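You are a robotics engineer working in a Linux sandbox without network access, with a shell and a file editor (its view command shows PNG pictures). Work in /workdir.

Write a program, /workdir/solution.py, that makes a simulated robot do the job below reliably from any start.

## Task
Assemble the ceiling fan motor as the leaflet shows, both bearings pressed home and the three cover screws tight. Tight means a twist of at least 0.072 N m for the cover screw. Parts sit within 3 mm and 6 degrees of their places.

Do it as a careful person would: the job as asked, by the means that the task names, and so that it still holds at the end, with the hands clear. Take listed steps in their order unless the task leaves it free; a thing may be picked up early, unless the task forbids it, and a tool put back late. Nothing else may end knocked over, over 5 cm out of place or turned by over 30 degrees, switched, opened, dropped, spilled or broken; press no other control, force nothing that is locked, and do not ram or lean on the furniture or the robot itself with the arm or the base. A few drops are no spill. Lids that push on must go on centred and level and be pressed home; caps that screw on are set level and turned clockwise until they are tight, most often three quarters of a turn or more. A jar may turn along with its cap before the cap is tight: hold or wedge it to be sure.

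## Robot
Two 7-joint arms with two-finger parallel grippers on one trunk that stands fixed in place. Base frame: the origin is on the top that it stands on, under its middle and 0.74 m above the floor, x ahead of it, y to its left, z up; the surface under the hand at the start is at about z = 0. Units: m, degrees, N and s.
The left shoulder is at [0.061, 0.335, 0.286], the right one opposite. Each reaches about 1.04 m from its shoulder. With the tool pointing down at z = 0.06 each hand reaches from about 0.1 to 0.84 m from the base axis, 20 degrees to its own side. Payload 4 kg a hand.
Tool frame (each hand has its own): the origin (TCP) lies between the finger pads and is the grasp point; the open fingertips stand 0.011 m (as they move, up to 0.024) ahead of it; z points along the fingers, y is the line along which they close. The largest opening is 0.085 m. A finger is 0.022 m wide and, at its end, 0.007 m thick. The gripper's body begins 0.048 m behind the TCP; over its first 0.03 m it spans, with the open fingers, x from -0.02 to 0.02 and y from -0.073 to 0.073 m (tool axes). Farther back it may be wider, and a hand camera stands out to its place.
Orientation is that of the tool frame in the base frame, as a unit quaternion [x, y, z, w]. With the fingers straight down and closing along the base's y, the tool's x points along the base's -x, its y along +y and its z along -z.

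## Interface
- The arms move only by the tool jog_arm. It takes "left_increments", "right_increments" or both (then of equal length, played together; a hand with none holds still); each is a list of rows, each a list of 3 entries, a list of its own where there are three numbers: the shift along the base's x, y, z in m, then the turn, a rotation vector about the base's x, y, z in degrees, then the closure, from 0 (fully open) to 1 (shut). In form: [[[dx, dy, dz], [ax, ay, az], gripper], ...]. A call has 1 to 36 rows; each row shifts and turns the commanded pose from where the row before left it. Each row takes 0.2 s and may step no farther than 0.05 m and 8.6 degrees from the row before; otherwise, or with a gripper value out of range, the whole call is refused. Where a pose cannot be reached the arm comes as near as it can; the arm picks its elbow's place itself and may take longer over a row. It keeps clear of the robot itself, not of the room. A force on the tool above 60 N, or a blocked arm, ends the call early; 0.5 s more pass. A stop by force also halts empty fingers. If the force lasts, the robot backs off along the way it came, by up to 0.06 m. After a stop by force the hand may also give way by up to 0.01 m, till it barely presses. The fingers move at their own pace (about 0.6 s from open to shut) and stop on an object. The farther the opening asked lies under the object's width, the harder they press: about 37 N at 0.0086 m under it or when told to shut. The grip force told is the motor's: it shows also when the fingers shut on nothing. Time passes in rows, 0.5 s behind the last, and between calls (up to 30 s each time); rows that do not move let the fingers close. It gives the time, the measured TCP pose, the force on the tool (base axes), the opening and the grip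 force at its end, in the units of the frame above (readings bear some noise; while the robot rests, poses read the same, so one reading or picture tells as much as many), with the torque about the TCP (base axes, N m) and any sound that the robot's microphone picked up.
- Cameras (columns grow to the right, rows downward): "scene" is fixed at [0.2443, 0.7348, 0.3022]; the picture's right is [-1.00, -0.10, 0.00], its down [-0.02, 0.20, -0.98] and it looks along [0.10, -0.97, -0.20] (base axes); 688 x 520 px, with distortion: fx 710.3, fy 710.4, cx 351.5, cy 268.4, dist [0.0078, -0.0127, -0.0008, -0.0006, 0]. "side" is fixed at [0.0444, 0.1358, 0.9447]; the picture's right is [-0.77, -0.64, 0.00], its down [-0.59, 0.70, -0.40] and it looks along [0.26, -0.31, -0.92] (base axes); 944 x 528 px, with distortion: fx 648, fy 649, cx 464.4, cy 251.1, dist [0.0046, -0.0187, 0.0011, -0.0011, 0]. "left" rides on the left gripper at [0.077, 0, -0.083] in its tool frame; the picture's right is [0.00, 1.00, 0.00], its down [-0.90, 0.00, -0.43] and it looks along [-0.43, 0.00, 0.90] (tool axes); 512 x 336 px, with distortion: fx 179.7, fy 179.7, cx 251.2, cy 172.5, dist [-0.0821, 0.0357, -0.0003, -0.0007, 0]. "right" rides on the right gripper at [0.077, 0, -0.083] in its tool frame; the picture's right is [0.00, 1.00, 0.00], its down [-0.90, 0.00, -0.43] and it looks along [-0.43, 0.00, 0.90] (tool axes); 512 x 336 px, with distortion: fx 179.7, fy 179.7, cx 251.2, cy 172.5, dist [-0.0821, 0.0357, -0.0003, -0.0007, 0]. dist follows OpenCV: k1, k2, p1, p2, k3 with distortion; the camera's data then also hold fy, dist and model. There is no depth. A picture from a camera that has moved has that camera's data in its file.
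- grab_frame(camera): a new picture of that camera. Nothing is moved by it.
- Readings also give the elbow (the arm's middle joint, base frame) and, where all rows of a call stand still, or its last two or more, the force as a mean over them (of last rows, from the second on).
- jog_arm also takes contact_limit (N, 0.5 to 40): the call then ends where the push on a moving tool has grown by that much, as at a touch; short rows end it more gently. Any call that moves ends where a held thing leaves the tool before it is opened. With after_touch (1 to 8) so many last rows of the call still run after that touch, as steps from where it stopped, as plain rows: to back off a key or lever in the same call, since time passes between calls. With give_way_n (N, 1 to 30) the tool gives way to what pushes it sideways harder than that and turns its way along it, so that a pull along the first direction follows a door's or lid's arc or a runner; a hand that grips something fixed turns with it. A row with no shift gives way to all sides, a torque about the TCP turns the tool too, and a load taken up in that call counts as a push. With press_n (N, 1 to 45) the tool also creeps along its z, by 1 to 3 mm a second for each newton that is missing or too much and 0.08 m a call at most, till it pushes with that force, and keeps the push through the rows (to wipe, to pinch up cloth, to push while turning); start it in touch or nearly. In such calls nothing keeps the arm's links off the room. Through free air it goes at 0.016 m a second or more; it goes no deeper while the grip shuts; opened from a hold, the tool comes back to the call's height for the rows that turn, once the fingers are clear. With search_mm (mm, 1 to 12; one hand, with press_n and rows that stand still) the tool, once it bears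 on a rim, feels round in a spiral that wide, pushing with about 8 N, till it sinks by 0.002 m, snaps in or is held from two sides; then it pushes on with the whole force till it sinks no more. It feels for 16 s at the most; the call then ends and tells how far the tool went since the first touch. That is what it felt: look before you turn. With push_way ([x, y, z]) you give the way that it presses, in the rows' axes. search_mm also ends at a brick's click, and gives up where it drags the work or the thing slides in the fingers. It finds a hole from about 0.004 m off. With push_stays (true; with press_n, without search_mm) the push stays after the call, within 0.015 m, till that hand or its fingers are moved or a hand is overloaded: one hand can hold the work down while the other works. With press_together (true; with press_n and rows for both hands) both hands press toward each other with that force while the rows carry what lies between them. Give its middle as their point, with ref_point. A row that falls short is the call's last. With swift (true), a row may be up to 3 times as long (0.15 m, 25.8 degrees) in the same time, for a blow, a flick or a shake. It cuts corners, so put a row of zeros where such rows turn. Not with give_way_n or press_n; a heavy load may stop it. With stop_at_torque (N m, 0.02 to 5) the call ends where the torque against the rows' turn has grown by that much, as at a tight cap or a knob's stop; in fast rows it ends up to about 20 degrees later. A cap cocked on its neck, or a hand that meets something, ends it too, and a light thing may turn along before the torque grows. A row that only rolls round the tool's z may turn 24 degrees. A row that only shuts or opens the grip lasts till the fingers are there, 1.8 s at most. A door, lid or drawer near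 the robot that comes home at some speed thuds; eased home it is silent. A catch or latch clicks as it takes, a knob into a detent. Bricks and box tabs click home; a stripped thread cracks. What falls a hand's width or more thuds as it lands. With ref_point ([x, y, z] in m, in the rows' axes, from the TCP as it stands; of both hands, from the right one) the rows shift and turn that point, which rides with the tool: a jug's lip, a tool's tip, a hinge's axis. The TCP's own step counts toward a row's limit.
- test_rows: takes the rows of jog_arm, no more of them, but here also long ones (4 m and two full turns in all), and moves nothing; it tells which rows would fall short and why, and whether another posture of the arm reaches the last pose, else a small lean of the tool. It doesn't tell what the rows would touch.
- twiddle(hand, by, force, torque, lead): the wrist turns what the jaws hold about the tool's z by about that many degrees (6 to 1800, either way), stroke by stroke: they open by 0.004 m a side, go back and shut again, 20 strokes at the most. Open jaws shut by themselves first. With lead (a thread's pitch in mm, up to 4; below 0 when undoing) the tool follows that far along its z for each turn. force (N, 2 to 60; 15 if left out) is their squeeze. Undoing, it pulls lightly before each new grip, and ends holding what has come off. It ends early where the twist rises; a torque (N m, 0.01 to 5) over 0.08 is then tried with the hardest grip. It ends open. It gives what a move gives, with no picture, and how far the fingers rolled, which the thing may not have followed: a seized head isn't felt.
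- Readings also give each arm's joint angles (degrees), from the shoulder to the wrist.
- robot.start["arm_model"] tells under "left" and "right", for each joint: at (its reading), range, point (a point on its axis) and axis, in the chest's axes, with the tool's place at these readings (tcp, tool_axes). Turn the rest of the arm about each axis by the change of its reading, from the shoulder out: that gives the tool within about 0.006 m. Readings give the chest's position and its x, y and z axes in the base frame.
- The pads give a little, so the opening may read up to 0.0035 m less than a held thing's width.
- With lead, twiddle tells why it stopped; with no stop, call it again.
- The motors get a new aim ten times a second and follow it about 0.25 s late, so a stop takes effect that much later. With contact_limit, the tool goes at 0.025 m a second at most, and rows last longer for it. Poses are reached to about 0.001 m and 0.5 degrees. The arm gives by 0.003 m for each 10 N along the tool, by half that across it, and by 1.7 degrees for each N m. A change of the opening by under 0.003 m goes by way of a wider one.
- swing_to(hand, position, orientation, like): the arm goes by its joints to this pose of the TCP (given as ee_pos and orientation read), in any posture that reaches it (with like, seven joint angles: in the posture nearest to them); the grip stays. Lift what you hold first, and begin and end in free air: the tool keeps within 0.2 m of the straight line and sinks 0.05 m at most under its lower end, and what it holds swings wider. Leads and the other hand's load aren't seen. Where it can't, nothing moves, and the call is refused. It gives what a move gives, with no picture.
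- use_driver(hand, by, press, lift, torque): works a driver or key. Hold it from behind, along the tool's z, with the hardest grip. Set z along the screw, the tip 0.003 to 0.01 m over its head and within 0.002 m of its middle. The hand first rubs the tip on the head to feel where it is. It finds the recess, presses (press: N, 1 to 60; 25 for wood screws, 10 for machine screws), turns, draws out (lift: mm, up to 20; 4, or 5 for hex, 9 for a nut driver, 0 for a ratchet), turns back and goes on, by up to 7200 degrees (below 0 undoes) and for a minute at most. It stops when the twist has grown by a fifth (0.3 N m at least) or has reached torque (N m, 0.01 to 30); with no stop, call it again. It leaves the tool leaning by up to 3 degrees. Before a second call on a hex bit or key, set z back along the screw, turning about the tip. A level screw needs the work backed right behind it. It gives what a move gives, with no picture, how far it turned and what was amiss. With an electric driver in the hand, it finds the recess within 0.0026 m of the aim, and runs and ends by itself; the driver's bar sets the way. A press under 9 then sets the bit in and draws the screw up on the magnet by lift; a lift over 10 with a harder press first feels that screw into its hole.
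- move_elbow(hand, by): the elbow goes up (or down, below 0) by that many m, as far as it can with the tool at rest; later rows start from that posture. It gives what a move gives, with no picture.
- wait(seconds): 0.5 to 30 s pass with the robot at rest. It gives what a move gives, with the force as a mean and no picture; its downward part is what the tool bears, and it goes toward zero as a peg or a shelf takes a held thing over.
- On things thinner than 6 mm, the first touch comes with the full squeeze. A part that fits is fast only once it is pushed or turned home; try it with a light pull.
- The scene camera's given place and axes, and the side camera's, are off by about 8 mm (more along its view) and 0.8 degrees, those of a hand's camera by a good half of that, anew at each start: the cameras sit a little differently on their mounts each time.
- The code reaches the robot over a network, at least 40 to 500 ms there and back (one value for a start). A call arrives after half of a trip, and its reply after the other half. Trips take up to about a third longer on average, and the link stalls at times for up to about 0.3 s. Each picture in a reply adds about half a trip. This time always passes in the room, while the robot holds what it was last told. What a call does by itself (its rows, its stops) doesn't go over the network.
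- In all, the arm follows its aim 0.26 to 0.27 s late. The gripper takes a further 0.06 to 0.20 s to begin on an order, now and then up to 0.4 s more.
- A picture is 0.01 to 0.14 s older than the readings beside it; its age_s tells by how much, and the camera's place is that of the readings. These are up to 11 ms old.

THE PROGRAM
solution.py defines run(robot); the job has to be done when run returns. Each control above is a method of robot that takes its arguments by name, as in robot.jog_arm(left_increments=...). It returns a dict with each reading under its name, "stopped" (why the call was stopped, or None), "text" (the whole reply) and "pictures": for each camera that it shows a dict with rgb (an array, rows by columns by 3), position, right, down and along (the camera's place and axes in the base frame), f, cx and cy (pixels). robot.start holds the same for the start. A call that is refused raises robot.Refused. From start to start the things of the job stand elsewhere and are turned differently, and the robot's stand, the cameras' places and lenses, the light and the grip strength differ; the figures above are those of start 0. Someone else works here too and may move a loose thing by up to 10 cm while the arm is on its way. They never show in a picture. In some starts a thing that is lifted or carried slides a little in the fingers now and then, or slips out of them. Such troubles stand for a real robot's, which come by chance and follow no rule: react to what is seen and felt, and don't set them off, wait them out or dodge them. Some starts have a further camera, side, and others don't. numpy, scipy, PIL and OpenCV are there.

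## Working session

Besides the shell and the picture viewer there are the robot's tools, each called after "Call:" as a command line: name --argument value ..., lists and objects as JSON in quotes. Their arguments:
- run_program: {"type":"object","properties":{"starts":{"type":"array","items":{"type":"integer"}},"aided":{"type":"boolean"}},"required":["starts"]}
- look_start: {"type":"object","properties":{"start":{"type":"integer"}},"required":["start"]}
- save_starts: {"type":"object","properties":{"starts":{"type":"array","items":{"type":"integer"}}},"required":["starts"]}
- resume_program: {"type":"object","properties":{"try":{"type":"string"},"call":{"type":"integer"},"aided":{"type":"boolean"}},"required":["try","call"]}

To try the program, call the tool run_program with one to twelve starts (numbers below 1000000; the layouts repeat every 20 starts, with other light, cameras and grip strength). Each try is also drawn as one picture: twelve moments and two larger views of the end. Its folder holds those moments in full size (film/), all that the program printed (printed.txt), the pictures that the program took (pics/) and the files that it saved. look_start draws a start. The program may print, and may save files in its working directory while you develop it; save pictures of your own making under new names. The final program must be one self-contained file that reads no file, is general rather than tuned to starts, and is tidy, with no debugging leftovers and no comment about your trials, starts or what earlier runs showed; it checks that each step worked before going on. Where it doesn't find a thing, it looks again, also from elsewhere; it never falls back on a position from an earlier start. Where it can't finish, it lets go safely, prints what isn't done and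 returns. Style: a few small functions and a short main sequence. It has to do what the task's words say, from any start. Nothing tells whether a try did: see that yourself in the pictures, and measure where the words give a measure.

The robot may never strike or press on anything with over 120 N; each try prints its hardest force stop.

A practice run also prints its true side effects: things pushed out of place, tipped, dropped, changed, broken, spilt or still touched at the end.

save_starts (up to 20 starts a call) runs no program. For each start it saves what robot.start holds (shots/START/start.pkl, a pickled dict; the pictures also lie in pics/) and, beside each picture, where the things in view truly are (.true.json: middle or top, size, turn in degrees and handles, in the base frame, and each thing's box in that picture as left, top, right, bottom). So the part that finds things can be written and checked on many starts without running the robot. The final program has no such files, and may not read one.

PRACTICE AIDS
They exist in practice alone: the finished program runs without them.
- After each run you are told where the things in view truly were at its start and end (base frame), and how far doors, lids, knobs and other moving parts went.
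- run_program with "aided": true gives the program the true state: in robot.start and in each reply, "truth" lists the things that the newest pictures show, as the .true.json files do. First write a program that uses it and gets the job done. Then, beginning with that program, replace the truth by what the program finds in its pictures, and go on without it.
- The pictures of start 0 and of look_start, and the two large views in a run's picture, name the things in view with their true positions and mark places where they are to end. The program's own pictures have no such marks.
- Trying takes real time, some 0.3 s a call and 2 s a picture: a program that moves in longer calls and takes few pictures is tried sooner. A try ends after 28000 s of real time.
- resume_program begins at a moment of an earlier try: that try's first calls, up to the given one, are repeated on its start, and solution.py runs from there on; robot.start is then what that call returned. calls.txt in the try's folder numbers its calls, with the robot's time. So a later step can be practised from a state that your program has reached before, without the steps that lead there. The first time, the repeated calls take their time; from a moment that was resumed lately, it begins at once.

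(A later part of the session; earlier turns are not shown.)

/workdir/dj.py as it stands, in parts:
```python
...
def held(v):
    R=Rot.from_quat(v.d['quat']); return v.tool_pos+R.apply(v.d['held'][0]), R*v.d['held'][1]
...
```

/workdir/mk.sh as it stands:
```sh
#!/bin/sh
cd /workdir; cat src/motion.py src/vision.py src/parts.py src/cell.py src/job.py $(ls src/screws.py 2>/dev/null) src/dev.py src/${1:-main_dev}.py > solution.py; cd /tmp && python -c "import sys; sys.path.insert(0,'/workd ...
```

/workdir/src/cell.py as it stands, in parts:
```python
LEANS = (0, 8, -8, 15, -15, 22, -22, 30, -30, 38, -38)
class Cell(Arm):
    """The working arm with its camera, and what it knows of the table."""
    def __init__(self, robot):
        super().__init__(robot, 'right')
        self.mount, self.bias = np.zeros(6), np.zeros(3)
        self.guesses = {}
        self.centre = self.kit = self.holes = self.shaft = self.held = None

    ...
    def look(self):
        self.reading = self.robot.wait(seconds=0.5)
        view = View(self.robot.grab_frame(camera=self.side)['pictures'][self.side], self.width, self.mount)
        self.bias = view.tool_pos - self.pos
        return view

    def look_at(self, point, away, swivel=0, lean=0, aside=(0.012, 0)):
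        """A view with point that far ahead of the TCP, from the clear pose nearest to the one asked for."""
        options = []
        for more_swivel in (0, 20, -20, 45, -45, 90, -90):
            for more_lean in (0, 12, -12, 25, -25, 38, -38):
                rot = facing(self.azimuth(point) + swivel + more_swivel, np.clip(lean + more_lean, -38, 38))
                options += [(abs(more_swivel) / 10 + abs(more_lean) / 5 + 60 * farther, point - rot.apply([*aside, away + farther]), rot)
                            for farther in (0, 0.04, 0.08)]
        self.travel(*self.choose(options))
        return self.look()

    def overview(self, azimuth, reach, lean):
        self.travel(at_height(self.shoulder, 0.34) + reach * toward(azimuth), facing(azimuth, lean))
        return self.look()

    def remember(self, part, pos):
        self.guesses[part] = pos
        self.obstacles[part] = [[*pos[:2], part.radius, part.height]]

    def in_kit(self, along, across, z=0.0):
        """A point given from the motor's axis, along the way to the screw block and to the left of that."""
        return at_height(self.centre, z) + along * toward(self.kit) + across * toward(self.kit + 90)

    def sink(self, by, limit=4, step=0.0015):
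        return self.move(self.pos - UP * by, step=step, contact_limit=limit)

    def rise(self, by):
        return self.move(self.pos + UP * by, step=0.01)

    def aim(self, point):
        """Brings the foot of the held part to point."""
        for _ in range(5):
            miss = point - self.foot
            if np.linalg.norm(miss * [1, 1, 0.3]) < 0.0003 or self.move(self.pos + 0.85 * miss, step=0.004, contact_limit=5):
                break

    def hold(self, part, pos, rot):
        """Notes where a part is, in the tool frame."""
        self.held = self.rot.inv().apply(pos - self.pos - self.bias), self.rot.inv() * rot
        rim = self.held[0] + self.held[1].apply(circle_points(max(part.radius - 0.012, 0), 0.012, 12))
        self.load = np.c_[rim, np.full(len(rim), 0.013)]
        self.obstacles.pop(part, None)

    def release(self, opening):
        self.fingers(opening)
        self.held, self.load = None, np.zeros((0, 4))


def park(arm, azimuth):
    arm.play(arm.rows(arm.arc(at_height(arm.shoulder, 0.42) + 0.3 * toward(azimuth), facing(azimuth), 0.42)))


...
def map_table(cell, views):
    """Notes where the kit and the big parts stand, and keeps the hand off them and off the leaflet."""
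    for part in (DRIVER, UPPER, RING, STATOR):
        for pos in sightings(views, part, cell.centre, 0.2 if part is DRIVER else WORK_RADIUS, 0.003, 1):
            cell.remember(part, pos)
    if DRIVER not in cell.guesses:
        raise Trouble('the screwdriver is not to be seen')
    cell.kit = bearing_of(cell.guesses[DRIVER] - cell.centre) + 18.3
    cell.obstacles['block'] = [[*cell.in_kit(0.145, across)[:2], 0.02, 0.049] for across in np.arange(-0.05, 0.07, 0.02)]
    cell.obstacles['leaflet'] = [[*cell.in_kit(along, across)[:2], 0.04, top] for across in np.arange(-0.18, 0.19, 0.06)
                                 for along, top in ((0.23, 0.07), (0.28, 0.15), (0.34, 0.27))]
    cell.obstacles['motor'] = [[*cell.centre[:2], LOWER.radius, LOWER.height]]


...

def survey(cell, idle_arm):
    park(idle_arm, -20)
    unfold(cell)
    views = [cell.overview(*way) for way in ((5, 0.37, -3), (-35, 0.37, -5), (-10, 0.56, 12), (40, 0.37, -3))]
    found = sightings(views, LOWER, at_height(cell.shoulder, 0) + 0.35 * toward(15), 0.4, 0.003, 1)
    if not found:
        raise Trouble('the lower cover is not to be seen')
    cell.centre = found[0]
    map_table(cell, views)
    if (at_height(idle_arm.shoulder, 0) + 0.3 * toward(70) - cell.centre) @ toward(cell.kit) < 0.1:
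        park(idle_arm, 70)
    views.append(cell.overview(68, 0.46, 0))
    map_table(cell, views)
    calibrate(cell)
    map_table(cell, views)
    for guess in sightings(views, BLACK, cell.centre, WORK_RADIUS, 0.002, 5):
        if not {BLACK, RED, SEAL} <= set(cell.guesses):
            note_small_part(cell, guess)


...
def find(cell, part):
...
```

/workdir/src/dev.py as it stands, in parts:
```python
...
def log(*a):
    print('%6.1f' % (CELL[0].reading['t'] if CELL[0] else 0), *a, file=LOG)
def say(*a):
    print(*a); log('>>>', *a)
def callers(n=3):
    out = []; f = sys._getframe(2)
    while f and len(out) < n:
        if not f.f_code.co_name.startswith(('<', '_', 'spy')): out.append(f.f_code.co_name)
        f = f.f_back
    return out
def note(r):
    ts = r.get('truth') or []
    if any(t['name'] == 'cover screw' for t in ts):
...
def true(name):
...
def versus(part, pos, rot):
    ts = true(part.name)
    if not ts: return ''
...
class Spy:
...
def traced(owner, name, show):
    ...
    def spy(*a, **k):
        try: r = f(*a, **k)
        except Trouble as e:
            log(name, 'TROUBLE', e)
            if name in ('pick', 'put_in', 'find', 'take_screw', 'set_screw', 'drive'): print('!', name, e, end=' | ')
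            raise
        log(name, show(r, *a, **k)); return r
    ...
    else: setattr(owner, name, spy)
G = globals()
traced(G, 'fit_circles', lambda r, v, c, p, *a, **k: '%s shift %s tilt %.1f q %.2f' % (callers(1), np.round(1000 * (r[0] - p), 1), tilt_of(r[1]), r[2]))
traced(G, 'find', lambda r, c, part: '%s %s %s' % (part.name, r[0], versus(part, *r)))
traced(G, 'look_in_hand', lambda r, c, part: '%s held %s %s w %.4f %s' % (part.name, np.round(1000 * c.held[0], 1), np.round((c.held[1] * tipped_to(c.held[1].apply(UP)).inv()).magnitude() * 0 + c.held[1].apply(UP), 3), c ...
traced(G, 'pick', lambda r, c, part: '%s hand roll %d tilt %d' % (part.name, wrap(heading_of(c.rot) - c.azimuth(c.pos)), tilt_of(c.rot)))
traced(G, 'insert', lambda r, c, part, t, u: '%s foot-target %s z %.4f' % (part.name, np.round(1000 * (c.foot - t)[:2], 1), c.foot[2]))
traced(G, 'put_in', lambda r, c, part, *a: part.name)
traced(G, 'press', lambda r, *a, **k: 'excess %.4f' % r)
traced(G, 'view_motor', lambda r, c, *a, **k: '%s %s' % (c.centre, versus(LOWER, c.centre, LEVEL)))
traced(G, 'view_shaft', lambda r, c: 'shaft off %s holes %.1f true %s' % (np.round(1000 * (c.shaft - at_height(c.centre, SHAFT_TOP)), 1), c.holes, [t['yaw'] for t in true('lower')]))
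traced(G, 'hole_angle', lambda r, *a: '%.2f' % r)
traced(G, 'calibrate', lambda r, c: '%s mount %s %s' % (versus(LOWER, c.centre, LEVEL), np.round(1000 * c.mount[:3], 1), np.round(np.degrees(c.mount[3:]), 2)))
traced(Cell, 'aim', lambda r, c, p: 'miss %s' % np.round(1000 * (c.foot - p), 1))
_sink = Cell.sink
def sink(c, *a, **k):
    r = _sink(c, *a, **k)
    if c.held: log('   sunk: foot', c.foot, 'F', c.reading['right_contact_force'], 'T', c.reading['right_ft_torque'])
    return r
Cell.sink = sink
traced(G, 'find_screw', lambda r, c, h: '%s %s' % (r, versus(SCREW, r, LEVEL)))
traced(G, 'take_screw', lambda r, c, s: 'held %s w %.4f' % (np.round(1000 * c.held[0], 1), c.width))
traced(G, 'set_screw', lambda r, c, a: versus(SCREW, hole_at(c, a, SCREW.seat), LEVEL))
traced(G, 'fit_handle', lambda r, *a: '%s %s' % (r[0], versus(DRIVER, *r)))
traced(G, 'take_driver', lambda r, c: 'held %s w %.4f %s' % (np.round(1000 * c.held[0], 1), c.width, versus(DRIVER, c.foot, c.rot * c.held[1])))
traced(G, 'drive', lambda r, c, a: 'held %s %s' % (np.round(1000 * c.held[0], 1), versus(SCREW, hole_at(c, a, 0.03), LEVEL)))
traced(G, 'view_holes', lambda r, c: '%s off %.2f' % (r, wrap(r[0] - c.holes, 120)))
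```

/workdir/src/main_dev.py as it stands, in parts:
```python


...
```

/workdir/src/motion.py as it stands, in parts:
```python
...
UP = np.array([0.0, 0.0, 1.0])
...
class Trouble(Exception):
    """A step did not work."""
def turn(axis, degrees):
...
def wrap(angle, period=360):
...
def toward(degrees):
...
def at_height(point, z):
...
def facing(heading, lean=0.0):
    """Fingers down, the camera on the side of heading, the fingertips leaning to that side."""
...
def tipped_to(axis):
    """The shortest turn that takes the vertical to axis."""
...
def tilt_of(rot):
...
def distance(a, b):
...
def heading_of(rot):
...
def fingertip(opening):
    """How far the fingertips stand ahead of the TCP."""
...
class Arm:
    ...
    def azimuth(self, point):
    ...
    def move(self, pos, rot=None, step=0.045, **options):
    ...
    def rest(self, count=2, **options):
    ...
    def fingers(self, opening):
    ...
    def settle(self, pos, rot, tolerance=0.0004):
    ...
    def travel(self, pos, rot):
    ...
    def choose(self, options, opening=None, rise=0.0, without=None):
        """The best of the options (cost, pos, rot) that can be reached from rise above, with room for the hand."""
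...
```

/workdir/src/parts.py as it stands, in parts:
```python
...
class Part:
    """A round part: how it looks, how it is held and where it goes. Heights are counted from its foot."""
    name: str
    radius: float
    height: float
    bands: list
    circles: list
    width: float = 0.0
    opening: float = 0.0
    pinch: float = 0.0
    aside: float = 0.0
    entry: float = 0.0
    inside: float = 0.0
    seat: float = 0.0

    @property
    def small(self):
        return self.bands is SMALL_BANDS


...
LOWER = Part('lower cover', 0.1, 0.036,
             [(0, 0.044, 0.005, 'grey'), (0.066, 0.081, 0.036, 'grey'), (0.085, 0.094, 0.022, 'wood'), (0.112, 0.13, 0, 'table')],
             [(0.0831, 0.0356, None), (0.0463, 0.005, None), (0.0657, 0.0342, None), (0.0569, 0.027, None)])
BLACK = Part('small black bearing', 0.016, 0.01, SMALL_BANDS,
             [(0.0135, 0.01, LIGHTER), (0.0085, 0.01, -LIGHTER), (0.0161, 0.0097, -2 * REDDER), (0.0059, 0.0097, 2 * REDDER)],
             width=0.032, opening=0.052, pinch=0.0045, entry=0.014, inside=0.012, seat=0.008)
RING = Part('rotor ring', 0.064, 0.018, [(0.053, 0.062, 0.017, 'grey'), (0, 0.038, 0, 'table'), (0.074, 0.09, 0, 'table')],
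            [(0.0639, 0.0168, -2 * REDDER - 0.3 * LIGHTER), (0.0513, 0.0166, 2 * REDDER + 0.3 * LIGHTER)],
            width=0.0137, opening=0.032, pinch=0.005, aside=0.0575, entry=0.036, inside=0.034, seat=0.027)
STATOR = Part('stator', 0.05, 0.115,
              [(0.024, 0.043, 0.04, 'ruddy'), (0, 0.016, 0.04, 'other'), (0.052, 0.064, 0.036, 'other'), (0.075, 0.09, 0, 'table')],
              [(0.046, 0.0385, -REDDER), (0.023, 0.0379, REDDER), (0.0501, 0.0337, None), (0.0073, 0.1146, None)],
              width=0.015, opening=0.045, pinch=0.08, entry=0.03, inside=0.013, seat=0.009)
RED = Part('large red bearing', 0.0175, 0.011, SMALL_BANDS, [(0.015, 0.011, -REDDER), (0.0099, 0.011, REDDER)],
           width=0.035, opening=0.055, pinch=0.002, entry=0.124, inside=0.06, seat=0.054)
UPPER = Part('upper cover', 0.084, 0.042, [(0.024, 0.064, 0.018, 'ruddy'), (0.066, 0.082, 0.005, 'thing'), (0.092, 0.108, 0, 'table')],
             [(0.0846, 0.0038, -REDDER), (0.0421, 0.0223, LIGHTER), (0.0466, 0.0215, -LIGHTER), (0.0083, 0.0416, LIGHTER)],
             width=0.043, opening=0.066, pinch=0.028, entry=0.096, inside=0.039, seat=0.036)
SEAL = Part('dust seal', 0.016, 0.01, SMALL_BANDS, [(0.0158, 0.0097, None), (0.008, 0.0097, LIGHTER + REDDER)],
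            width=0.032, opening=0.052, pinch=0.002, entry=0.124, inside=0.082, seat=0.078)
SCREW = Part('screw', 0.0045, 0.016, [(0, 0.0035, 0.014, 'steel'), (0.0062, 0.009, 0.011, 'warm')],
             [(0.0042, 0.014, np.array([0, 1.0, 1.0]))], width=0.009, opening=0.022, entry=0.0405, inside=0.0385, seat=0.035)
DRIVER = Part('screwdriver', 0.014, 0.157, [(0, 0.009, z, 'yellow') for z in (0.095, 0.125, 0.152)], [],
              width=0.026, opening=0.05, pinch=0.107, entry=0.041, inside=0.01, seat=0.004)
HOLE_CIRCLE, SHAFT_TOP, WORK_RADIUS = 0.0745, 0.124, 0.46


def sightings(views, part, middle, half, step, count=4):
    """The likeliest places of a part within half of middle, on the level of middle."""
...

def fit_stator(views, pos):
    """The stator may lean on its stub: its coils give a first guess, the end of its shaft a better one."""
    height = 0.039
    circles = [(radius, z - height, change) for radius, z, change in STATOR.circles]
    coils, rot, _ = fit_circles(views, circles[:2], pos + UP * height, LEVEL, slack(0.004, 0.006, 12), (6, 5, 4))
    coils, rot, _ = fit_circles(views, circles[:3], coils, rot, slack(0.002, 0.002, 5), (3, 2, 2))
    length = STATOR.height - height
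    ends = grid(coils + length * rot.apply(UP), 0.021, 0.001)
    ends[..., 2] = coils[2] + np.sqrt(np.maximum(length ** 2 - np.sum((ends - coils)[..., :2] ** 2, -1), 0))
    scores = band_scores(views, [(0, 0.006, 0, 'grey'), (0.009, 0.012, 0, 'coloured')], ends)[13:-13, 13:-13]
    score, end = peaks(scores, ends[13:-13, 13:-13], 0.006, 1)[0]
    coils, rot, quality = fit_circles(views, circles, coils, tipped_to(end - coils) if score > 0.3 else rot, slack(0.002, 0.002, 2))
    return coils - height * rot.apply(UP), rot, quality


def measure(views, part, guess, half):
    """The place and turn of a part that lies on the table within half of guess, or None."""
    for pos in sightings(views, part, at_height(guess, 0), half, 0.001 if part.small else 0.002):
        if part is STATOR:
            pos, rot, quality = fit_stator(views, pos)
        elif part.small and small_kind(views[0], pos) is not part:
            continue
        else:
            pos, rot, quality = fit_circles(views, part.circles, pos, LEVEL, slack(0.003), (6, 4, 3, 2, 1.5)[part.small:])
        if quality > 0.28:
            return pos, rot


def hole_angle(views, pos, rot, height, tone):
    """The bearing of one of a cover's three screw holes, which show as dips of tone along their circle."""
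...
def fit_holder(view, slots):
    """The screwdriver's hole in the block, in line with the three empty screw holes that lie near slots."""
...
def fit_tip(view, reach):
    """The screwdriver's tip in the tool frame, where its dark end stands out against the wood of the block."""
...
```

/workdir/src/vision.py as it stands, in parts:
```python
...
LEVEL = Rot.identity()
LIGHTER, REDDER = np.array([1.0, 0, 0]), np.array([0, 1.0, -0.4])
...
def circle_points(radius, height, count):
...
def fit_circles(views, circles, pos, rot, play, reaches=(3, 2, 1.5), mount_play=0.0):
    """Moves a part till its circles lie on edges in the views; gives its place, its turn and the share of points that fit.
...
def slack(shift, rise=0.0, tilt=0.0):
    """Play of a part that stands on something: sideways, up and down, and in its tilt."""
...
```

View /workdir/v/a.png

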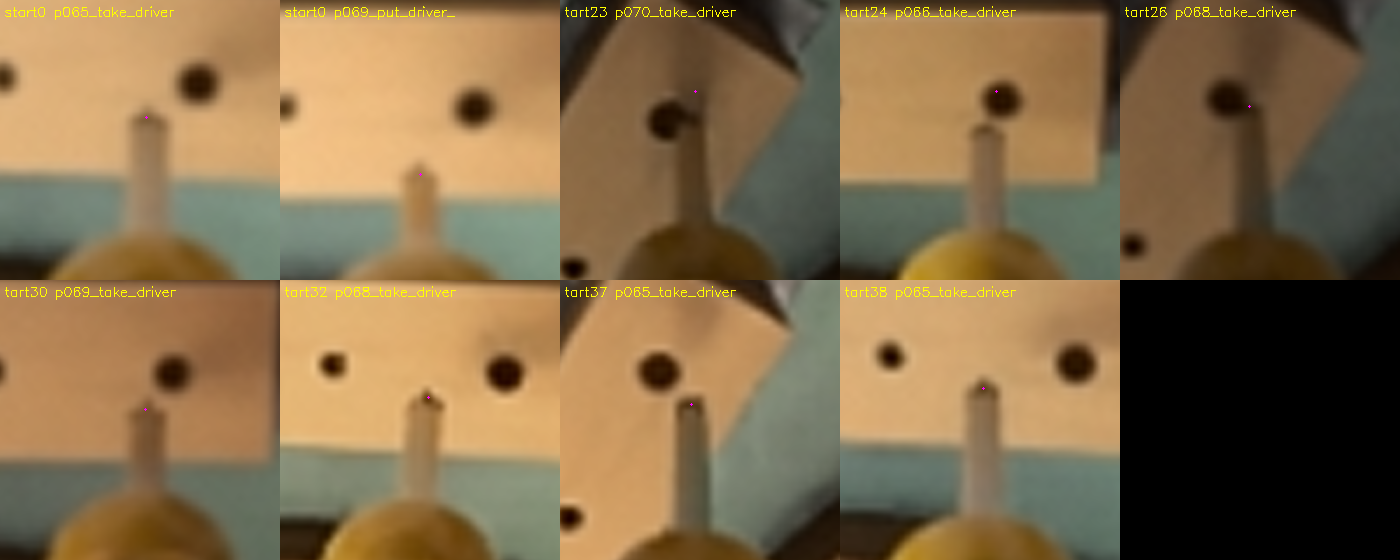

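```bash
cd /workdir; python - <<'EOF'
p='src/parts.py'; s=open(p).read()
s=s.replace('''    """A round part: how it looks, how it is held and where it goes. Heights are counted from its foot."""''',
'''    """A round part: how it looks (bands, circles), how it is held (width to aside) and how it goes in (entry to push).

    Heights on the part are counted from its foot; entry, inside and seat are heights of that foot over the table.
    """''')
s=s.replace("    seat: float = 0.0\n","    seat: float = 0.0\n    push: float = 10.0\n")
s=s.replace("entry=0.0405, inside=0.0385, seat=0.035)","entry=0.0405, inside=0.0385, seat=0.035, push=4)")
s=s.replace("entry=0.041, inside=0.01, seat=0.004)","entry=0.041, inside=0.012, seat=0.004)")
s=s.replace("HOLE_CIRCLE, SHAFT_TOP, WORK_RADIUS = 0.0745, 0.124, 0.46","HOLE_CIRCLE, SHAFT_TOP, WORK_RADIUS = 0.0745, 0.124, 0.46\nBLOCK_AWAY, BLOCK_TOP, SLOTS, SLOT_DEPTH = 0.145, 0.041, (0.045, 0.015, -0.015), 0.008")
open(p,'w').write(s)

p='src/cell.py'; s=open(p).read()
s=s.replace("self.centre = self.kit = self.holes = self.shaft = self.held = None","self.centre = self.kit = self.holes = self.holder = self.held = None")
s=s.replace("self.azimuth(point) + swivel + more_swivel","self.azimuth(point) + self.variation + swivel + more_swivel")
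s=s.replace('''    def overview(self, azimuth, reach, lean):
''','''    def overview(self, azimuth, reach, lean):
        azimuth += self.variation / 3
''')
s=s.replace("cell.in_kit(0.145, across)","cell.in_kit(BLOCK_AWAY, across)")
s=s.replace('''    def release(self, opening):''','''    def holds(self, part):
        return self.held is not None and abs(self.width - part.width) < 0.004

    def release(self, opening):''')
s=s.replace('''    def in_kit(self''','''    def motor_is(self, *outline):
        """Notes the motor's outline as pairs of radius and top."""
        self.obstacles['motor'] = [[*self.centre[:2], radius, top] for radius, top in outline]

    def in_kit(self''')
s=s.replace("    cell.obstacles['motor'] = [[*cell.centre[:2], LOWER.radius, LOWER.height]]","    cell.motor_is((LOWER.radius, LOWER.height))")
s=s.replace('''def survey(cell, idle_arm):
    park(idle_arm, -20)
''','''def survey(cell):
    park(cell.idle_arm, -20)
''').replace("(at_height(idle_arm.shoulder, 0)","(at_height(cell.idle_arm.shoulder, 0)").replace("park(idle_arm, 70)","park(cell.idle_arm, 70)")
s=s.replace("        self.mount, self.bias =","        self.idle_arm = Arm(robot, 'left')\n        self.mount, self.bias =")
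open(p,'w').write(s)
EOF
cat > src/job.py <<'EOF'


HOVER = 0.035
ANY_TURN = range(0, 360, 15)
PECKS = np.vstack([np.zeros(3), circle_points(0.0013, 0, 7)[np.arange(7) * 3 % 7], circle_points(0.0026, 0, 12)])


def grasps(part, pos, rot):
    """Poses of the hand (cost, pos, rot) that hold a part; a leaning finger touches it near its lower corner."""
    for heading in ANY_TURN:
        for lean in LEANS:
            hand = rot * facing(heading, lean)
            along = 0 if part.aside else -0.007 * np.clip(lean / 20, -1, 1)
            height = part.pinch + (0.011 - abs(along)) * abs(np.sin(np.radians(lean)))
            cost = abs(lean) / 12 + tilt_of(hand) / 2.5 + 10 * abs(hand.apply([0, 1, 0])[2])
            for aside in {part.aside, -part.aside}:
                yield cost, pos + rot.apply(UP * height) - hand.apply([along, aside, fingertip(part.width)]), hand


def close_on(cell, part, goal, hand, axis=UP):
    """Comes down along axis to goal and grips."""
    if not cell.move(goal + 0.008 * axis, hand, step=0.005, contact_limit=5):
        cell.settle(goal + 0.008 * axis, hand)
        cell.move(goal, step=0.002, contact_limit=4)
    if np.linalg.norm(cell.pos - goal) > 0.0025:
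        raise Trouble(f'the fingers met something beside the {part.name}')
    cell.fingers(0)
    if abs(cell.width - part.width) > 0.004:
        raise Trouble(f'the fingers missed the {part.name}')


def look_in_hand(cell, part):
    """Sees how the part really sits between the fingers, where it can swing about the line of their grip."""
    view = cell.look()
    x, y, z = cell.rot.as_matrix().T
    pivot, rot = cell.pos + z * 0.021, cell.rot * cell.held[1]
    hanging = (tipped_to(UP - y * y[2]) * tipped_to(rot.apply(UP)).inv()).as_rotvec()
    fits = []
    for share in (0, 0.7, 1) if part is STATOR else (0,):
        swing = Rot.from_rotvec(share * hanging)
        lever = swing.apply(cell.foot - pivot)
        play = [np.r_[way * size, 0, 0, 0] for way, size in ((x, 0.0015), (y, 0.0004), (z, 0.0007))]
        play += [np.r_[np.cross(way, lever), way] * np.radians(size) for way, size in ((y, 0.7 if part.small else 2), (x, 0.5))]
        fits.append(fit_circles([view], part.circles, pivot + lever, swing * rot, play, (6, 4, 3, 2, 1.5)[part.small:]))
    pos, rot, quality = max(fits, key=lambda fit: fit[2])
    if quality < (0.15 if part.small else 0.2) or not cell.holds(part):
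        raise Trouble(f'the {part.name} has slid in the fingers')
    cell.hold(part, pos, rot)


def pick(cell, part, pos, rot, stands_on=None):
    above = max(part.height, part.entry - part.seat if stands_on else 0) - part.pinch + (0.02 if part is STATOR else 0.04)
    goal, hand = cell.choose(grasps(part, pos, rot), part.opening, above, without=stands_on or part)
    cell.opening = part.opening
    cell.travel(goal + above * UP, hand)
    view = cell.look()
    seen, _, quality = fit_circles([view], part.circles, pos, rot, slack(0.0015))
    if quality < 0.2:
        raise Trouble(f'the {part.name} has moved')
    if part is UPPER:
        rot = turn('z', hole_angle([view], seen, LEVEL, 0.0045, REDDER))
    close_on(cell, part, goal + seen - pos - cell.bias, hand)
    cell.hold(part, seen, rot)
    if cell.rise(0.03):
        raise Trouble(f'the {part.name} did not come up')
    look_in_hand(cell, part)


def upright_poses(held, target, turns=ANY_TURN):
    """Poses of the hand (cost, pos, rot) in which a part held like this stands upright on target."""
    hands = [turn('z', angle) * held[1].inv() for angle in turns]
    return [(0, target - hand.apply(held[0]), hand) for hand in hands]


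def carry(cell, part, target, turns=ANY_TURN, over='motor'):
    """Brings the held part upright over target; gives the turn about the vertical that it has there."""
    above = max(part.entry, 0.045) + HOVER - target[2]
    goal, hand = cell.choose(upright_poses(cell.held, target, turns), None, above, over)
    cell.travel(goal + UP * above, hand)
    return hand * cell.held[1]


def insert(cell, part, target, upright):
    """Lowers the held part into its seat and lets go; where it catches, it is pushed a little, then tried just beside."""
    cell.move(cell.pos, upright * cell.held[1].inv())
    height = part.entry + 0.005
    for offset in PECKS:
        cell.aim(at_height(target, height) + offset)
        for force in sorted({3.5, part.push}):
            cell.sink(cell.foot[2] - part.seat + 0.002, force)
            if cell.foot[2] < part.inside or not cell.holds(part):
                return cell.release(part.width + (0.009 if part is SCREW else 0.012))
        cell.rise(0.003)
        height = cell.foot[2]
    raise Trouble(f'the {part.name} does not go in')


def place(cell, part, target, turns=ANY_TURN):
    pick(cell, part, *find(cell, part))
    upright = carry(cell, part, at_height(target, part.seat), turns)
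    look_in_hand(cell, part)
    insert(cell, part, target, upright)
    cell.rise(max(part.entry + 0.035 - cell.pos[2], 0.04))


def set_down(cell, part):
    """Puts a part that is still in the hand back where it was taken."""
    cell.rise(max(part.entry + HOVER - cell.foot[2], 0.01))
    with suppress(Trouble):
        carry(cell, part, at_height(cell.guesses[part], 0), over='block' if part is SCREW else None)
    if cell.width > part.width / 2:
        cell.sink(cell.foot[2] + 0.01, step=0.003)
    cell.remember(part, cell.foot)


def press(cell, top, opening, force, above):
    """Presses on a level top with the fingertips; gives how much higher it is than it should be."""
    goal = top + UP * fingertip(opening)
    goal, hand = cell.choose([(0, goal, facing(heading)) for heading in ANY_TURN], opening, above, 'motor')
    cell.opening = opening
    cell.travel(goal + UP * above, hand)
    cell.settle(goal + UP * above - cell.bias, hand)
    if not cell.sink(above - 0.006, step=0.005):
        cell.sink(0.011, 3, 0.001)
    cell.rest(6, press_n=force)
    excess = cell.pos[2] - goal[2]
    cell.rise(above)
    return excess


def press_home(cell, part, centre, opening, above, forces=(10, 20)):
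    for force in forces:
        if abs(press(cell, at_height(centre, part.seat + part.height), opening, force, above)) < 0.0016:
            return
    raise Trouble(f'the {part.name} does not go home')


def view_motor(cell, circles, height=0.0, top=0.03):
    """Measures anew where the motor stands, for it has some play in its nest."""
    views = [cell.look_at(at_height(cell.centre, top), 0.11, swivel, 8) for swivel in (-75, 75)]
    pos, _, quality = fit_circles(views, circles, at_height(cell.centre, height), LEVEL, slack(0.002), (4, 3, 2, 1.5))
    if quality < 0.3:
        raise Trouble('the motor does not look as it should')
    cell.centre = at_height(pos, 0)
    return views


def view_shaft(cell):
    """Gives the end of the shaft, and notes the bearing of a screw hole in the lower cover."""
    views = view_motor(cell, LOWER.circles[:1], top=0.075)
    cell.holes = hole_angle(views, cell.centre, LEVEL, LOWER.height, LIGHTER)
    pos, rot, quality = fit_circles(views, STATOR.circles, at_height(cell.centre, STATOR.seat), LEVEL, slack(0.0005, 0, 0.5))
    if quality < 0.15:
        raise Trouble('the stator does not stand upright')
    return pos + rot.apply(UP) * STATOR.height


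def fit_black_bearing(cell):
    place(cell, BLACK, cell.centre)
    press_home(cell, BLACK, cell.centre, 0.016, 0.03, (25, 40))


def fit_ring(cell):
    view_motor(cell, LOWER.circles)
    place(cell, RING, cell.centre)
    cell.motor_is((LOWER.radius, RING.seat + RING.height))
    for angle in (0, 120, 240):
        press_home(cell, RING, cell.centre + RING.aside * toward(cell.kit + 180 + angle), 0.0, 0.015)


def fit_stator(cell):
    view_motor(cell, LOWER.circles[:2])
    place(cell, STATOR, cell.centre)
    cell.motor_is((LOWER.radius, RING.seat + RING.height), (0.01, SHAFT_TOP))
    press_home(cell, STATOR, cell.centre, 0.0, 0.015)


def fit_red_bearing(cell):
    shaft = view_shaft(cell)
    place(cell, RED, shaft)
    press_home(cell, RED, shaft, 0.021, 0.075, (25, 40))


def fit_upper_cover(cell):
    """Where its holes miss those of the lower cover, it is taken off again."""
    place(cell, UPPER, view_shaft(cell), cell.holes + np.array([0, 120, 240]))
    cell.motor_is((LOWER.radius, 0.045), (0.067, 0.058), (0.022, 0.078), (0.01, SHAFT_TOP))
    try:
        press_home(cell, UPPER, cell.centre, 0.023, 0.06)
        views = view_motor(cell, UPPER.circles, UPPER.seat, 0.075)
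        twist = wrap(hole_angle(views, at_height(cell.centre, UPPER.seat), LEVEL, 0.0045, REDDER) - cell.holes, 120)
        if abs(twist) > 1.2:
            raise Trouble('the holes of the two covers do not line up')
    except Trouble:
        pick(cell, UPPER, at_height(cell.centre, UPPER.seat), LEVEL, stands_on='motor')
        raise
    cell.holes = cell.kit + 180 + wrap(cell.holes + twist / 2 - cell.kit - 180, 120)


def fit_seal(cell):
    view_motor(cell, UPPER.circles, UPPER.seat, 0.075)
    place(cell, SEAL, cell.centre)
    press_home(cell, SEAL, cell.centre, 0.021, 0.05)
EOF
sed -i 's/def fit_stator(views, pos):/def stator_pose(views, pos):/; s/= fit_stator(views, pos)/= stator_pose(views, pos)/' src/parts.py
cat > src/screws.py <<'EOF'


def hole_at(cell, number, z):
    """One of the three screw holes; the first faces away from the screw block."""
    return at_height(cell.centre, z) + HOLE_CIRCLE * toward(cell.holes + 120 * number)


def screws_near(view, middle, half):
    """The feet of the screws that stand within half of middle, judged by their heads."""
    fits = [fit_circles([view], SCREW.circles, pos, LEVEL, slack(0.001), (2, 1.5, 1.5))
            for pos in sightings([view], SCREW, middle, half, 0.0005, 6)]
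    return [pos for pos, _, quality in fits if quality > 0.45]


def find_screw(cell, heading):
    """The screw in the block that is farthest from the screwdriver."""
    cell.travel(cell.in_kit(BLOCK_AWAY, 0.02, 0.21), facing(heading + cell.variation / 2))
    view = cell.look()
    for slot in SLOTS:
        for foot in screws_near(view, cell.in_kit(BLOCK_AWAY, slot, BLOCK_TOP - SLOT_DEPTH), 0.011):
            cell.guesses[SCREW] = foot
            return foot
    raise Trouble('no screw is to be seen in the block')


def pinch_screw(cell, foot, hand, along):
    """Takes a standing screw by its head, which comes to lie that far along the fingertips, and draws it out."""
    goal, back = foot + UP * 0.014 - hand.apply([along, 0, 0.0213]), -hand.apply(UP)
    cell.opening = SCREW.opening
    cell.move(goal + 0.025 * back, hand)
    cell.look()
    close_on(cell, SCREW, goal - cell.bias, hand, back)
    cell.hold(SCREW, foot, LEVEL)
    cell.held = cell.held[0] * [1, 0, 1], cell.held[1]
    if cell.move(cell.pos + UP * 0.014, step=0.004):
        raise Trouble('the screw did not come up')


def take_screw(cell, number):
    """The first is pinched nearly upright, for its hole may lie close to the shoulder; for the others the hand leans off the driver."""
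    heading, lean, along = (cell.kit + 90, -15, 0.004) if number else (cell.kit - 90, -4, 0.006)
    facing_block = heading if number else cell.kit
    foot = find_screw(cell, facing_block)
    hand = facing(facing_block, lean)
    cell.move(foot - hand.apply([along, 0, 0.165]), hand)
    pinch_screw(cell, foot, hand, along)
    cell.move(cell.pos - hand.apply(UP * 0.1))
    return facing_block


def set_screw(cell, number):
    heading = take_screw(cell, number)
    angle = cell.holes + 120 * number + (0 if number else 180)
    upright = carry(cell, SCREW, hole_at(cell, number, SCREW.seat), [angle - heading])
    cell.look()
    insert(cell, SCREW, hole_at(cell, number, 0), upright)
    cell.rise(0.03)
    check_screw(cell, number)


def check_screw(cell, number):
    hole = hole_at(cell, number, SCREW.seat)
    return [foot - hole for foot in screws_near(cell.look(), hole, 0.01)]


def take_driver(cell):
    """Grips the driver upright over its hole and draws it out."""
    hand = facing(cell.kit)
    cell.opening = DRIVER.opening
    cell.travel(cell.in_kit(BLOCK_AWAY, 0.0, 0.22), facing(cell.kit + cell.variation / 2))
    cell.holder = fit_holder(cell.look(), [cell.in_kit(BLOCK_AWAY, slot, BLOCK_TOP) for slot in SLOTS])
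    foot = at_height(cell.holder, DRIVER.seat)
    goal = foot + UP * (DRIVER.pinch + fingertip(DRIVER.width))
    cell.move(goal + UP * 0.07, hand)
    cell.look()
    close_on(cell, DRIVER, goal - cell.bias, hand)
    cell.hold(DRIVER, foot, LEVEL)
    if cell.rise(0.075):
        raise Trouble('the screwdriver did not come up')


def feel_tip(cell):
    """Measures where the held driver's tip is: how far ahead by a touch on the block, the rest from a picture."""
    carry(cell, DRIVER, cell.holder + 0.018 * toward(cell.kit + 90) + 0.003 * toward(cell.kit), [0], 'block')
    if not cell.sink(HOVER + 0.025, 3, 0.002) or not cell.holds(DRIVER):
        raise Trouble('the screwdriver does not touch the block')
    reach = cell.held[0][2] + cell.foot[2] - BLOCK_TOP - 0.0003
    cell.rise(0.012)
    cell.held = fit_tip(cell.look(), reach), cell.held[1]


def put_driver_back(cell):
    feel_tip(cell)
    upright = cell.rot * cell.held[1]
    cell.move(cell.pos + at_height(cell.holder - cell.foot, 0), step=0.006)
    insert(cell, DRIVER, cell.holder, upright)
    cell.fingers(DRIVER.opening)
    cell.rise(0.07)
    cell.remember(DRIVER, cell.holder)


def set_bit(cell, number, upright):
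    """Stands the driver upright just over the head of a screw, whose height is found by touch."""
    head = hole_at(cell, number, SCREW.seat + SCREW.height)
    if np.hypot(*cell.held[0][:2]) > 0.0045:
        raise Trouble('the screwdriver has turned in the fingers')
    _, pos, hand = upright_poses(cell.held, at_height(head, max(cell.foot[2], 0.06)), [upright.as_rotvec(degrees=True)[2]])[0]
    cell.move(pos - cell.bias, hand, step=0.005)
    cell.sink(cell.foot[2] - head[2] - 0.007, 3, 0.003) or cell.aim(head + UP * 0.007)
    cell.sink(cell.foot[2] - 0.039, 3)
    if not 0.041 < cell.foot[2] < head[2] + 0.003:
        raise Trouble('the bit does not meet the head of the screw')
    cell.rise(0.007)
    cell.aim(at_height(head, cell.foot[2]))


def tighten(cell, number):
    if not cell.holds(DRIVER):
        view_motor(cell, UPPER.circles, UPPER.seat, 0.075)
        take_driver(cell)
        feel_tip(cell)
    upright = carry(cell, DRIVER, hole_at(cell, number, SCREW.seat + SCREW.height))
    cell.look()
    for _ in range(6):
        set_bit(cell, number, upright)
        cell.reading = cell.robot.use_driver(hand=cell.side, by=3600, press=10, lift=4, torque=0.13)
        stopped, height = cell.reading['stopped'], cell.foot[2]
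        if stopped and 'twist has grown' not in stopped:
            raise Trouble(stopped)
        cell.held = cell.rot.inv().apply(hole_at(cell, number, height) - cell.pos - cell.bias), cell.held[1]
        cell.rise(0.012)
        if stopped and height < 0.0455:
            return
    raise Trouble('a screw does not come tight')
EOF
cat > src/main.py <<'EOF'


def free_hand(cell, part):
    """After trouble: puts back what is still in the hand, lets go and rises."""
    if part and cell.held and cell.width > part.width / 2:
        if part is DRIVER:
            cell.rise(0.03)
            with suppress(Trouble):
                return put_driver_back(cell)
        set_down(cell, part)
    cell.release(part.opening if part else cell.opening)
    cell.rise(0.05)


def work(cell, step, part):
    """Does a step; after trouble it starts anew, looking and gripping from other sides. Tells whether it was done."""
    for cell.variation in (0, 30, -30, 50, 0):
        try:
            step(cell)
            return True
        except (Trouble, cell.robot.Refused) as trouble:
            print('Trouble:', trouble)
            free_hand(cell, part)
    return False


STEPS = [('find the parts', survey, None),
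         ('press the black bearing home', fit_black_bearing, BLACK),
         ('fit the rotor ring', fit_ring, RING),
         ('fit the stator', fit_stator, STATOR),
         ('press the red bearing home', fit_red_bearing, RED),
         ('fit the upper cover', fit_upper_cover, UPPER),
         *[(f'set screw {n + 1}', partial(set_screw, number=n), SCREW) for n in range(3)],
         *[(f'tighten screw {n + 1}', partial(tighten, number=n), DRIVER) for n in range(3)],
         ('put the screwdriver back', put_driver_back, DRIVER),
         ('fit the dust seal', fit_seal, SEAL)]


def run(robot):
    cell = Cell(robot)
    for index, (_, step, part) in enumerate(STEPS):
        if not work(cell, step, part):
            print('Not done:', '; '.join(name for name, _, _ in STEPS[index:]))
            break
    else:
        print('The motor is assembled.')
    cell.move(at_height(cell.pos, max(cell.pos[2], 0.3)))
EOF
```

```text
(no output)
```

```bash
cd /workdir; wc -l src/*.py; ls -la src old; grep -n "stator_pose\|def fit_stator" src/*.py; tail -5 src/main.py; grep -n "idle_arm\|motor_is\|variation" src/cell.py
```

```text
  191 src/cell.py
   74 src/collect.py
   83 src/dev.py
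  203 src/job.py
   47 src/main.py
   31 src/main_dev.py
   12 src/main_reach.py
  235 src/motion.py
  145 src/parts.py
  134 src/screws.py
  180 src/vision.py
   52 src/vision0.py
 1387 total
old:
total 12
drwxr-xr-x 3 agent agent 4096 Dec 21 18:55 .
drwxr-xr-x 9 agent agent 4096 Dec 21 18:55 ..
drwxr-xr-x 2 agent agent 4096 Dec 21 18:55 src015

src:
total 108
drwxr-xr-x 2 agent agent  4096 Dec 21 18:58 .
drwxr-xr-x 9 agent agent  4096 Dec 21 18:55 ..
-rw-r--r-- 1 agent agent  8430 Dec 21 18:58 cell.py
-rw-r--r-- 1 agent agent  4810 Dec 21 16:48 collect.py
-rw-r--r-- 1 agent agent  5851 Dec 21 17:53 dev.py
-rw-r--r-- 1 agent agent  9033 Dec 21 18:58 job.py
-rw-r--r-- 1 agent agent  1783 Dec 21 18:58 main.py
-rw-r--r-- 1 agent agent   951 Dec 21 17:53 main_dev.py
-rw-r--r-- 1 agent agent   874 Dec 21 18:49 main_reach.py
-rw-r--r-- 1 agent agent 10000 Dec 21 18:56 motion.py
-rw-r--r-- 1 agent agent  8350 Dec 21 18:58 parts.py
-rw-r--r-- 1 agent agent  5802 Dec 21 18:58 screws.py
-rw-r--r-- 1 agent agent  9269 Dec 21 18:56 vision.py
-rw-r--r-- 1 agent agent  2704 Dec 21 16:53 vision0.py
src/job.py:171:def fit_stator(cell):
src/parts.py:76:def stator_pose(views, pos):
src/parts.py:95:            pos, rot, quality = stator_pose(views, pos)
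            print('Not done:', '; '.join(name for name, _, _ in STEPS[index:]))
            break
    else:
        print('The motor is assembled.')
    cell.move(at_height(cell.pos, max(cell.pos[2], 0.3)))
11:        self.idle_arm = Arm(robot, 'left')
32:                rot = facing(self.azimuth(point) + self.variation + swivel + more_swivel, np.clip(lean + more_lean, -38, 38))
39:        azimuth += self.variation / 3
47:    def motor_is(self, *outline):
108:    cell.motor_is((LOWER.radius, LOWER.height))
131:    park(cell.idle_arm, -20)
139:    if (at_height(cell.idle_arm.shoulder, 0) + 0.3 * toward(70) - cell.centre) @ toward(cell.kit) < 0.1:
140:        park(cell.idle_arm, 70)
```

```bash
cd /workdir; python - <<'EOF'
p='src/screws.py'; s=open(p).read()
a=s.index("def find_screw"); b=s.index("def take_driver")
s=s[:a]+'''def find_screw(cell):
    """The screw in the block that is farthest from the screwdriver."""
    cell.travel(cell.in_kit(BLOCK_AWAY, 0.02, 0.21), facing(cell.kit + 90 + cell.variation / 2))
    view = cell.look()
    for slot in SLOTS:
        for foot in screws_near(view, cell.in_kit(BLOCK_AWAY, slot, BLOCK_TOP - SLOT_DEPTH), 0.011):
            cell.guesses[SCREW] = foot
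            return foot
    raise Trouble('no screw is to be seen in the block')


def pinch_screw(cell, foot, hand, along):
    """Takes a standing screw by its head, which comes to lie that far along the fingertips, and draws it out."""
    goal, back = foot + UP * 0.014 - hand.apply([along, 0, 0.0213]), -hand.apply(UP)
    cell.opening = SCREW.opening
    cell.move(goal + 0.025 * back, hand)
    cell.look()
    close_on(cell, SCREW, goal - cell.bias, hand, back)
    cell.hold(SCREW, foot, LEVEL)
    cell.held = cell.held[0] * [1, 0, 1], cell.held[1]
    if cell.move(cell.pos + UP * 0.014, step=0.004):
        raise Trouble('the screw did not come up')


def set_screw(cell, number):
    """The hand leans off the driver and then off the dome; at the first hole, which may lie close to the shoulder, it leans in."""
    lean, along, swivel = (-15, 0.004, 0) if number else (-4, 0.006, 180)
    foot, hand = find_screw(cell), facing(cell.kit + 90, lean)
    cell.move(foot - hand.apply([along, 0, 0.165]), hand)
    pinch_screw(cell, foot, hand, along)
    cell.move(cell.pos - hand.apply(UP * 0.1))
    upright = carry(cell, SCREW, hole_at(cell, number, SCREW.seat), [cell.holes + 120 * number + swivel - cell.kit - 90])
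    cell.look()
    insert(cell, SCREW, hole_at(cell, number, 0), upright)
    cell.rise(0.03)
    check_screw(cell, number)


def check_screw(cell, number):
    hole = hole_at(cell, number, SCREW.seat)
    return [foot - hole for foot in screws_near(cell.look(), hole, 0.01)]


'''+s[b:]
s=s.replace('''    cell.sink(cell.foot[2] - head[2] - 0.007, 3, 0.003) or cell.aim(head + UP * 0.007)
    cell.sink(cell.foot[2] - 0.039, 3)
    if not 0.041 < cell.foot[2] < head[2] + 0.003:
''','''    cell.aim(head + UP * 0.008)
    if not cell.sink(cell.foot[2] - 0.039, 3) or cell.foot[2] > head[2] + 0.003:
''')
s+='''

def return_driver(cell):
    if cell.holds(DRIVER):
        put_driver_back(cell)
    views = [cell.look_at(at_height(cell.holder, 0.12), 0.1, swivel, -10) for swivel in (-45, 45)]
    if not sightings(views, DRIVER, at_height(cell.holder, DRIVER.seat), 0.012, 0.002, 1):
        raise Trouble('the screwdriver does not stand in its hole')
'''
open(p,'w').write(s)
p='src/main.py'; s=open(p).read()
s=s.replace("('put the screwdriver back', put_driver_back, DRIVER)","('put the screwdriver back', return_driver, DRIVER)")
s=s.replace("""    for cell.variation in (0, 30, -30, 50, 0):
""","""    for variation in (0, 30, -30, 50, 0):
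        cell.variation = variation
""")
open(p,'w').write(s)
p='src/parts.py'; s=open(p).read()
s=s.replace("push=4)","push=3.5)")
open(p,'w').write(s)

p='src/dev.py'; s=open(p).read()
a=s.index("G = globals()")
s=s[:a]
s=s.replace("""            if name in ('pick', 'put_in', 'find', 'take_screw', 'set_screw', 'drive'): print('!', name, e, end=' | ')
""","")
s=s.replace("""            return r
        return spy""","""            if name == 'use_driver':
                note(self._r.grab_frame(camera='right')); self.calls += 1
                R = Rot.from_quat(r['right_orientation']); P = np.array(r['right_ee_pos']); d = true('screwdriver'); tip = P + R.apply(c.held[0])
                sc = sorted(true('screw'), key=lambda t: distance(t['centre'], tip))[:1]
                log('   after: tool z', np.round(R.apply(UP)[:2] * 57.3, 1), 'tip', tip, 'T', r['right_ft_torque'], 'drv mid in tool', d and np.round(1000 * R.inv().apply(d[0]['centre'] - P), 1), d and d[0]['tilt'], 'screw', [(t['centre'], t['yaw'], t['tilt']) for t in sc])
                log('   text:', r['text'].split('\\n')[0][:200])
            return r
        return spy""")
s+='''G = globals()
traced(G, 'fit_circles', lambda r, v, c, p, *a, **k: '%s shift %s tilt %.1f q %.2f' % (callers(1), np.round(1000 * (r[0] - p), 1), tilt_of(r[1]), r[2]))
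traced(G, 'find', lambda r, c, part: '%s %s %s' % (part.name, r[0], versus(part, *r)))
traced(G, 'look_in_hand', lambda r, c, part: '%s held %s %s w %.4f %s' % (part.name, np.round(1000 * c.held[0], 1), np.round(c.held[1].apply(UP), 3), c.width, versus(part, c.foot, c.rot * c.held[1])))
traced(G, 'pick', lambda r, c, part, *a, **k: '%s hand roll %d tilt %d' % (part.name, wrap(heading_of(c.rot) - c.azimuth(c.pos)), tilt_of(c.rot)))
traced(G, 'insert', lambda r, c, part, t, u: part.name)
traced(G, 'press', lambda r, *a, **k: 'excess %.4f' % r)
traced(G, 'view_motor', lambda r, c, *a, **k: '%s %s yaws %s' % (c.centre, versus(LOWER, c.centre, LEVEL), [t['yaw'] for t in true('lower') + true('upper')]))
traced(G, 'view_shaft', lambda r, c: 'shaft off %s holes %.1f true %s' % (np.round(1000 * (r - at_height(c.centre, SHAFT_TOP)), 1), c.holes, [t['yaw'] for t in true('lower')]))
traced(G, 'hole_angle', lambda r, *a: '%.2f off %.2f' % (r, wrap(r - (CELL[0].holes or 0), 120)))
traced(G, 'calibrate', lambda r, c: '%s mount %s %s' % (versus(LOWER, c.centre, LEVEL), np.round(1000 * c.mount[:3], 1), np.round(np.degrees(c.mount[3:]), 2)))
traced(Cell, 'aim', lambda r, c, p: 'miss %s' % np.round(1000 * (c.foot - p), 1))
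_sink = Cell.sink
def sink(c, *a, **k):
    r = _sink(c, *a, **k)
    if c.held: log('   sunk: foot', c.foot, 'F', c.reading['right_contact_force'], 'T', c.reading['right_ft_torque'])
    return r
Cell.sink = sink
traced(G, 'find_screw', lambda r, c: '%s %s' % (r, versus(SCREW, r, LEVEL)))
traced(G, 'pinch_screw', lambda r, c, *a: 'held %s w %.4f' % (np.round(1000 * c.held[0], 1), c.width))
def nearest_screw(p):
    return [(t['centre'], t['tilt']) for t in sorted(true('screw'), key=lambda t: distance(t['centre'], p))[:1]]
traced(G, 'check_screw', lambda r, c, n: 'seen %s %s %s' % (np.round(1000 * np.array(r if r is not None else []), 1).tolist(), versus(SCREW, hole_at(c, n, SCREW.seat), LEVEL), nearest_screw(hole_at(c, n, 0))))
traced(G, 'fit_holder', lambda r, *a: '%s' % r)
traced(G, 'take_driver', lambda r, c: 'held %s w %.4f' % (np.round(1000 * c.held[0], 1), c.width))
traced(G, 'feel_tip', lambda r, c: 'held %s w %.4f true mid %s' % (np.round(1000 * c.held[0], 1), c.width, [np.round(1000 * c.rot.inv().apply(t['centre'] - c.pos - c.bias), 1) for t in true('screwdriver')]))
traced(G, 'set_bit', lambda r, c, *a: 'held %s foot %s' % (np.round(1000 * c.held[0], 1), c.foot))
traced(G, 'set_down', lambda r, c, part: part.name)
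_init = Cell.__init__
def init(c, robot):
    _init(c, robot); CELL[0] = c
Cell.__init__ = init
_work, T0 = work, time.time()
def work(cell, step, part):
    name = [s[0] for s in STEPS if s[1] is step][0]
    def logged(cell):
        try: step(cell)
        except Trouble as e:
            log('TROUBLE in', name, ':', e); print('[%s]' % name, end=' '); raise
    ok = _work(cell, logged, part)
    log('=====', name, ok, 'call', cell.robot.calls, 'real', round(time.time() - T0))
    state = {k: v for k, v in vars(cell).items() if k not in ('robot', 'reading', 'idle_arm')}
    for k in ('guesses', 'obstacles'): state[k] = {getattr(a, 'name', a): b for a, b in state[k].items()}
    pickle.dump(state, open('state%02d.pk' % [s[0] for s in STEPS].index(name), 'wb'))
    return ok
'''
open(p,'w').write(s)
open('src/main_dev.py','w').write('''

_run = run
def run(robot):
    try: _run(Spy(robot))
    except Exception: say(traceback.format_exc()[-600:])
    say('t', CELL[0].reading['t'], 'real', round(time.time() - T0))
''')
open('mk.sh','w').write('''#!/bin/sh
cd /workdir; cat src/motion.py src/vision.py src/parts.py src/cell.py src/job.py src/screws.py src/main.py > solution.py
[ "$1" = final ] || cat src/dev.py src/${1:-main_dev}.py >> solution.py
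cd /tmp && python -c "import sys; sys.path.insert(0,'/workdir'); import solution" && python -m pyflakes /workdir/solution.py 2>/dev/null; wc -l /workdir/solution.py
''')
EOF
./mk.sh; python -m pyflakes --version; sed -n 1,45p src/cell.py
```

```text
1249 /workdir/solution.py


LEANS = (0, 8, -8, 15, -15, 22, -22, 30, -30, 38, -38)


class Cell(Arm):
    """The working arm with its camera, and what it knows of the table."""

    def __init__(self, robot):
        super().__init__(robot, 'right')
        self.idle_arm = Arm(robot, 'left')
        self.mount, self.bias = np.zeros(6), np.zeros(3)
        self.guesses = {}
        self.centre = self.kit = self.holes = self.holder = self.held = None

    @property
    def foot(self):
        """The foot of the part in the hand."""
        return self.pos + self.bias + self.rot.apply(self.held[0])

    def look(self):
        self.reading = self.robot.wait(seconds=0.5)
        view = View(self.robot.grab_frame(camera=self.side)['pictures'][self.side], self.width, self.mount)
        self.bias = view.tool_pos - self.pos
        return view

    def look_at(self, point, away, swivel=0, lean=0, aside=(0.012, 0)):
        """A view with point that far ahead of the TCP, from the clear pose nearest to the one asked for."""
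        options = []
        for more_swivel in (0, 20, -20, 45, -45, 90, -90):
            for more_lean in (0, 12, -12, 25, -25, 38, -38):
                rot = facing(self.azimuth(point) + self.variation + swivel + more_swivel, np.clip(lean + more_lean, -38, 38))
                options += [(abs(more_swivel) / 10 + abs(more_lean) / 5 + 60 * farther, point - rot.apply([*aside, away + farther]), rot)
                            for farther in (0, 0.04, 0.08)]
        self.travel(*self.choose(options))
        return self.look()

    def overview(self, azimuth, reach, lean):
        azimuth += self.variation / 3
        self.travel(at_height(self.shoulder, 0.34) + reach * toward(azimuth), facing(azimuth, lean))
        return self.look()

    def remember(self, part, pos):
        self.guesses[part] = pos
        self.obstacles[part] = [[*pos[:2], part.radius, part.height]]
python3.13: No module named pyflakes
```

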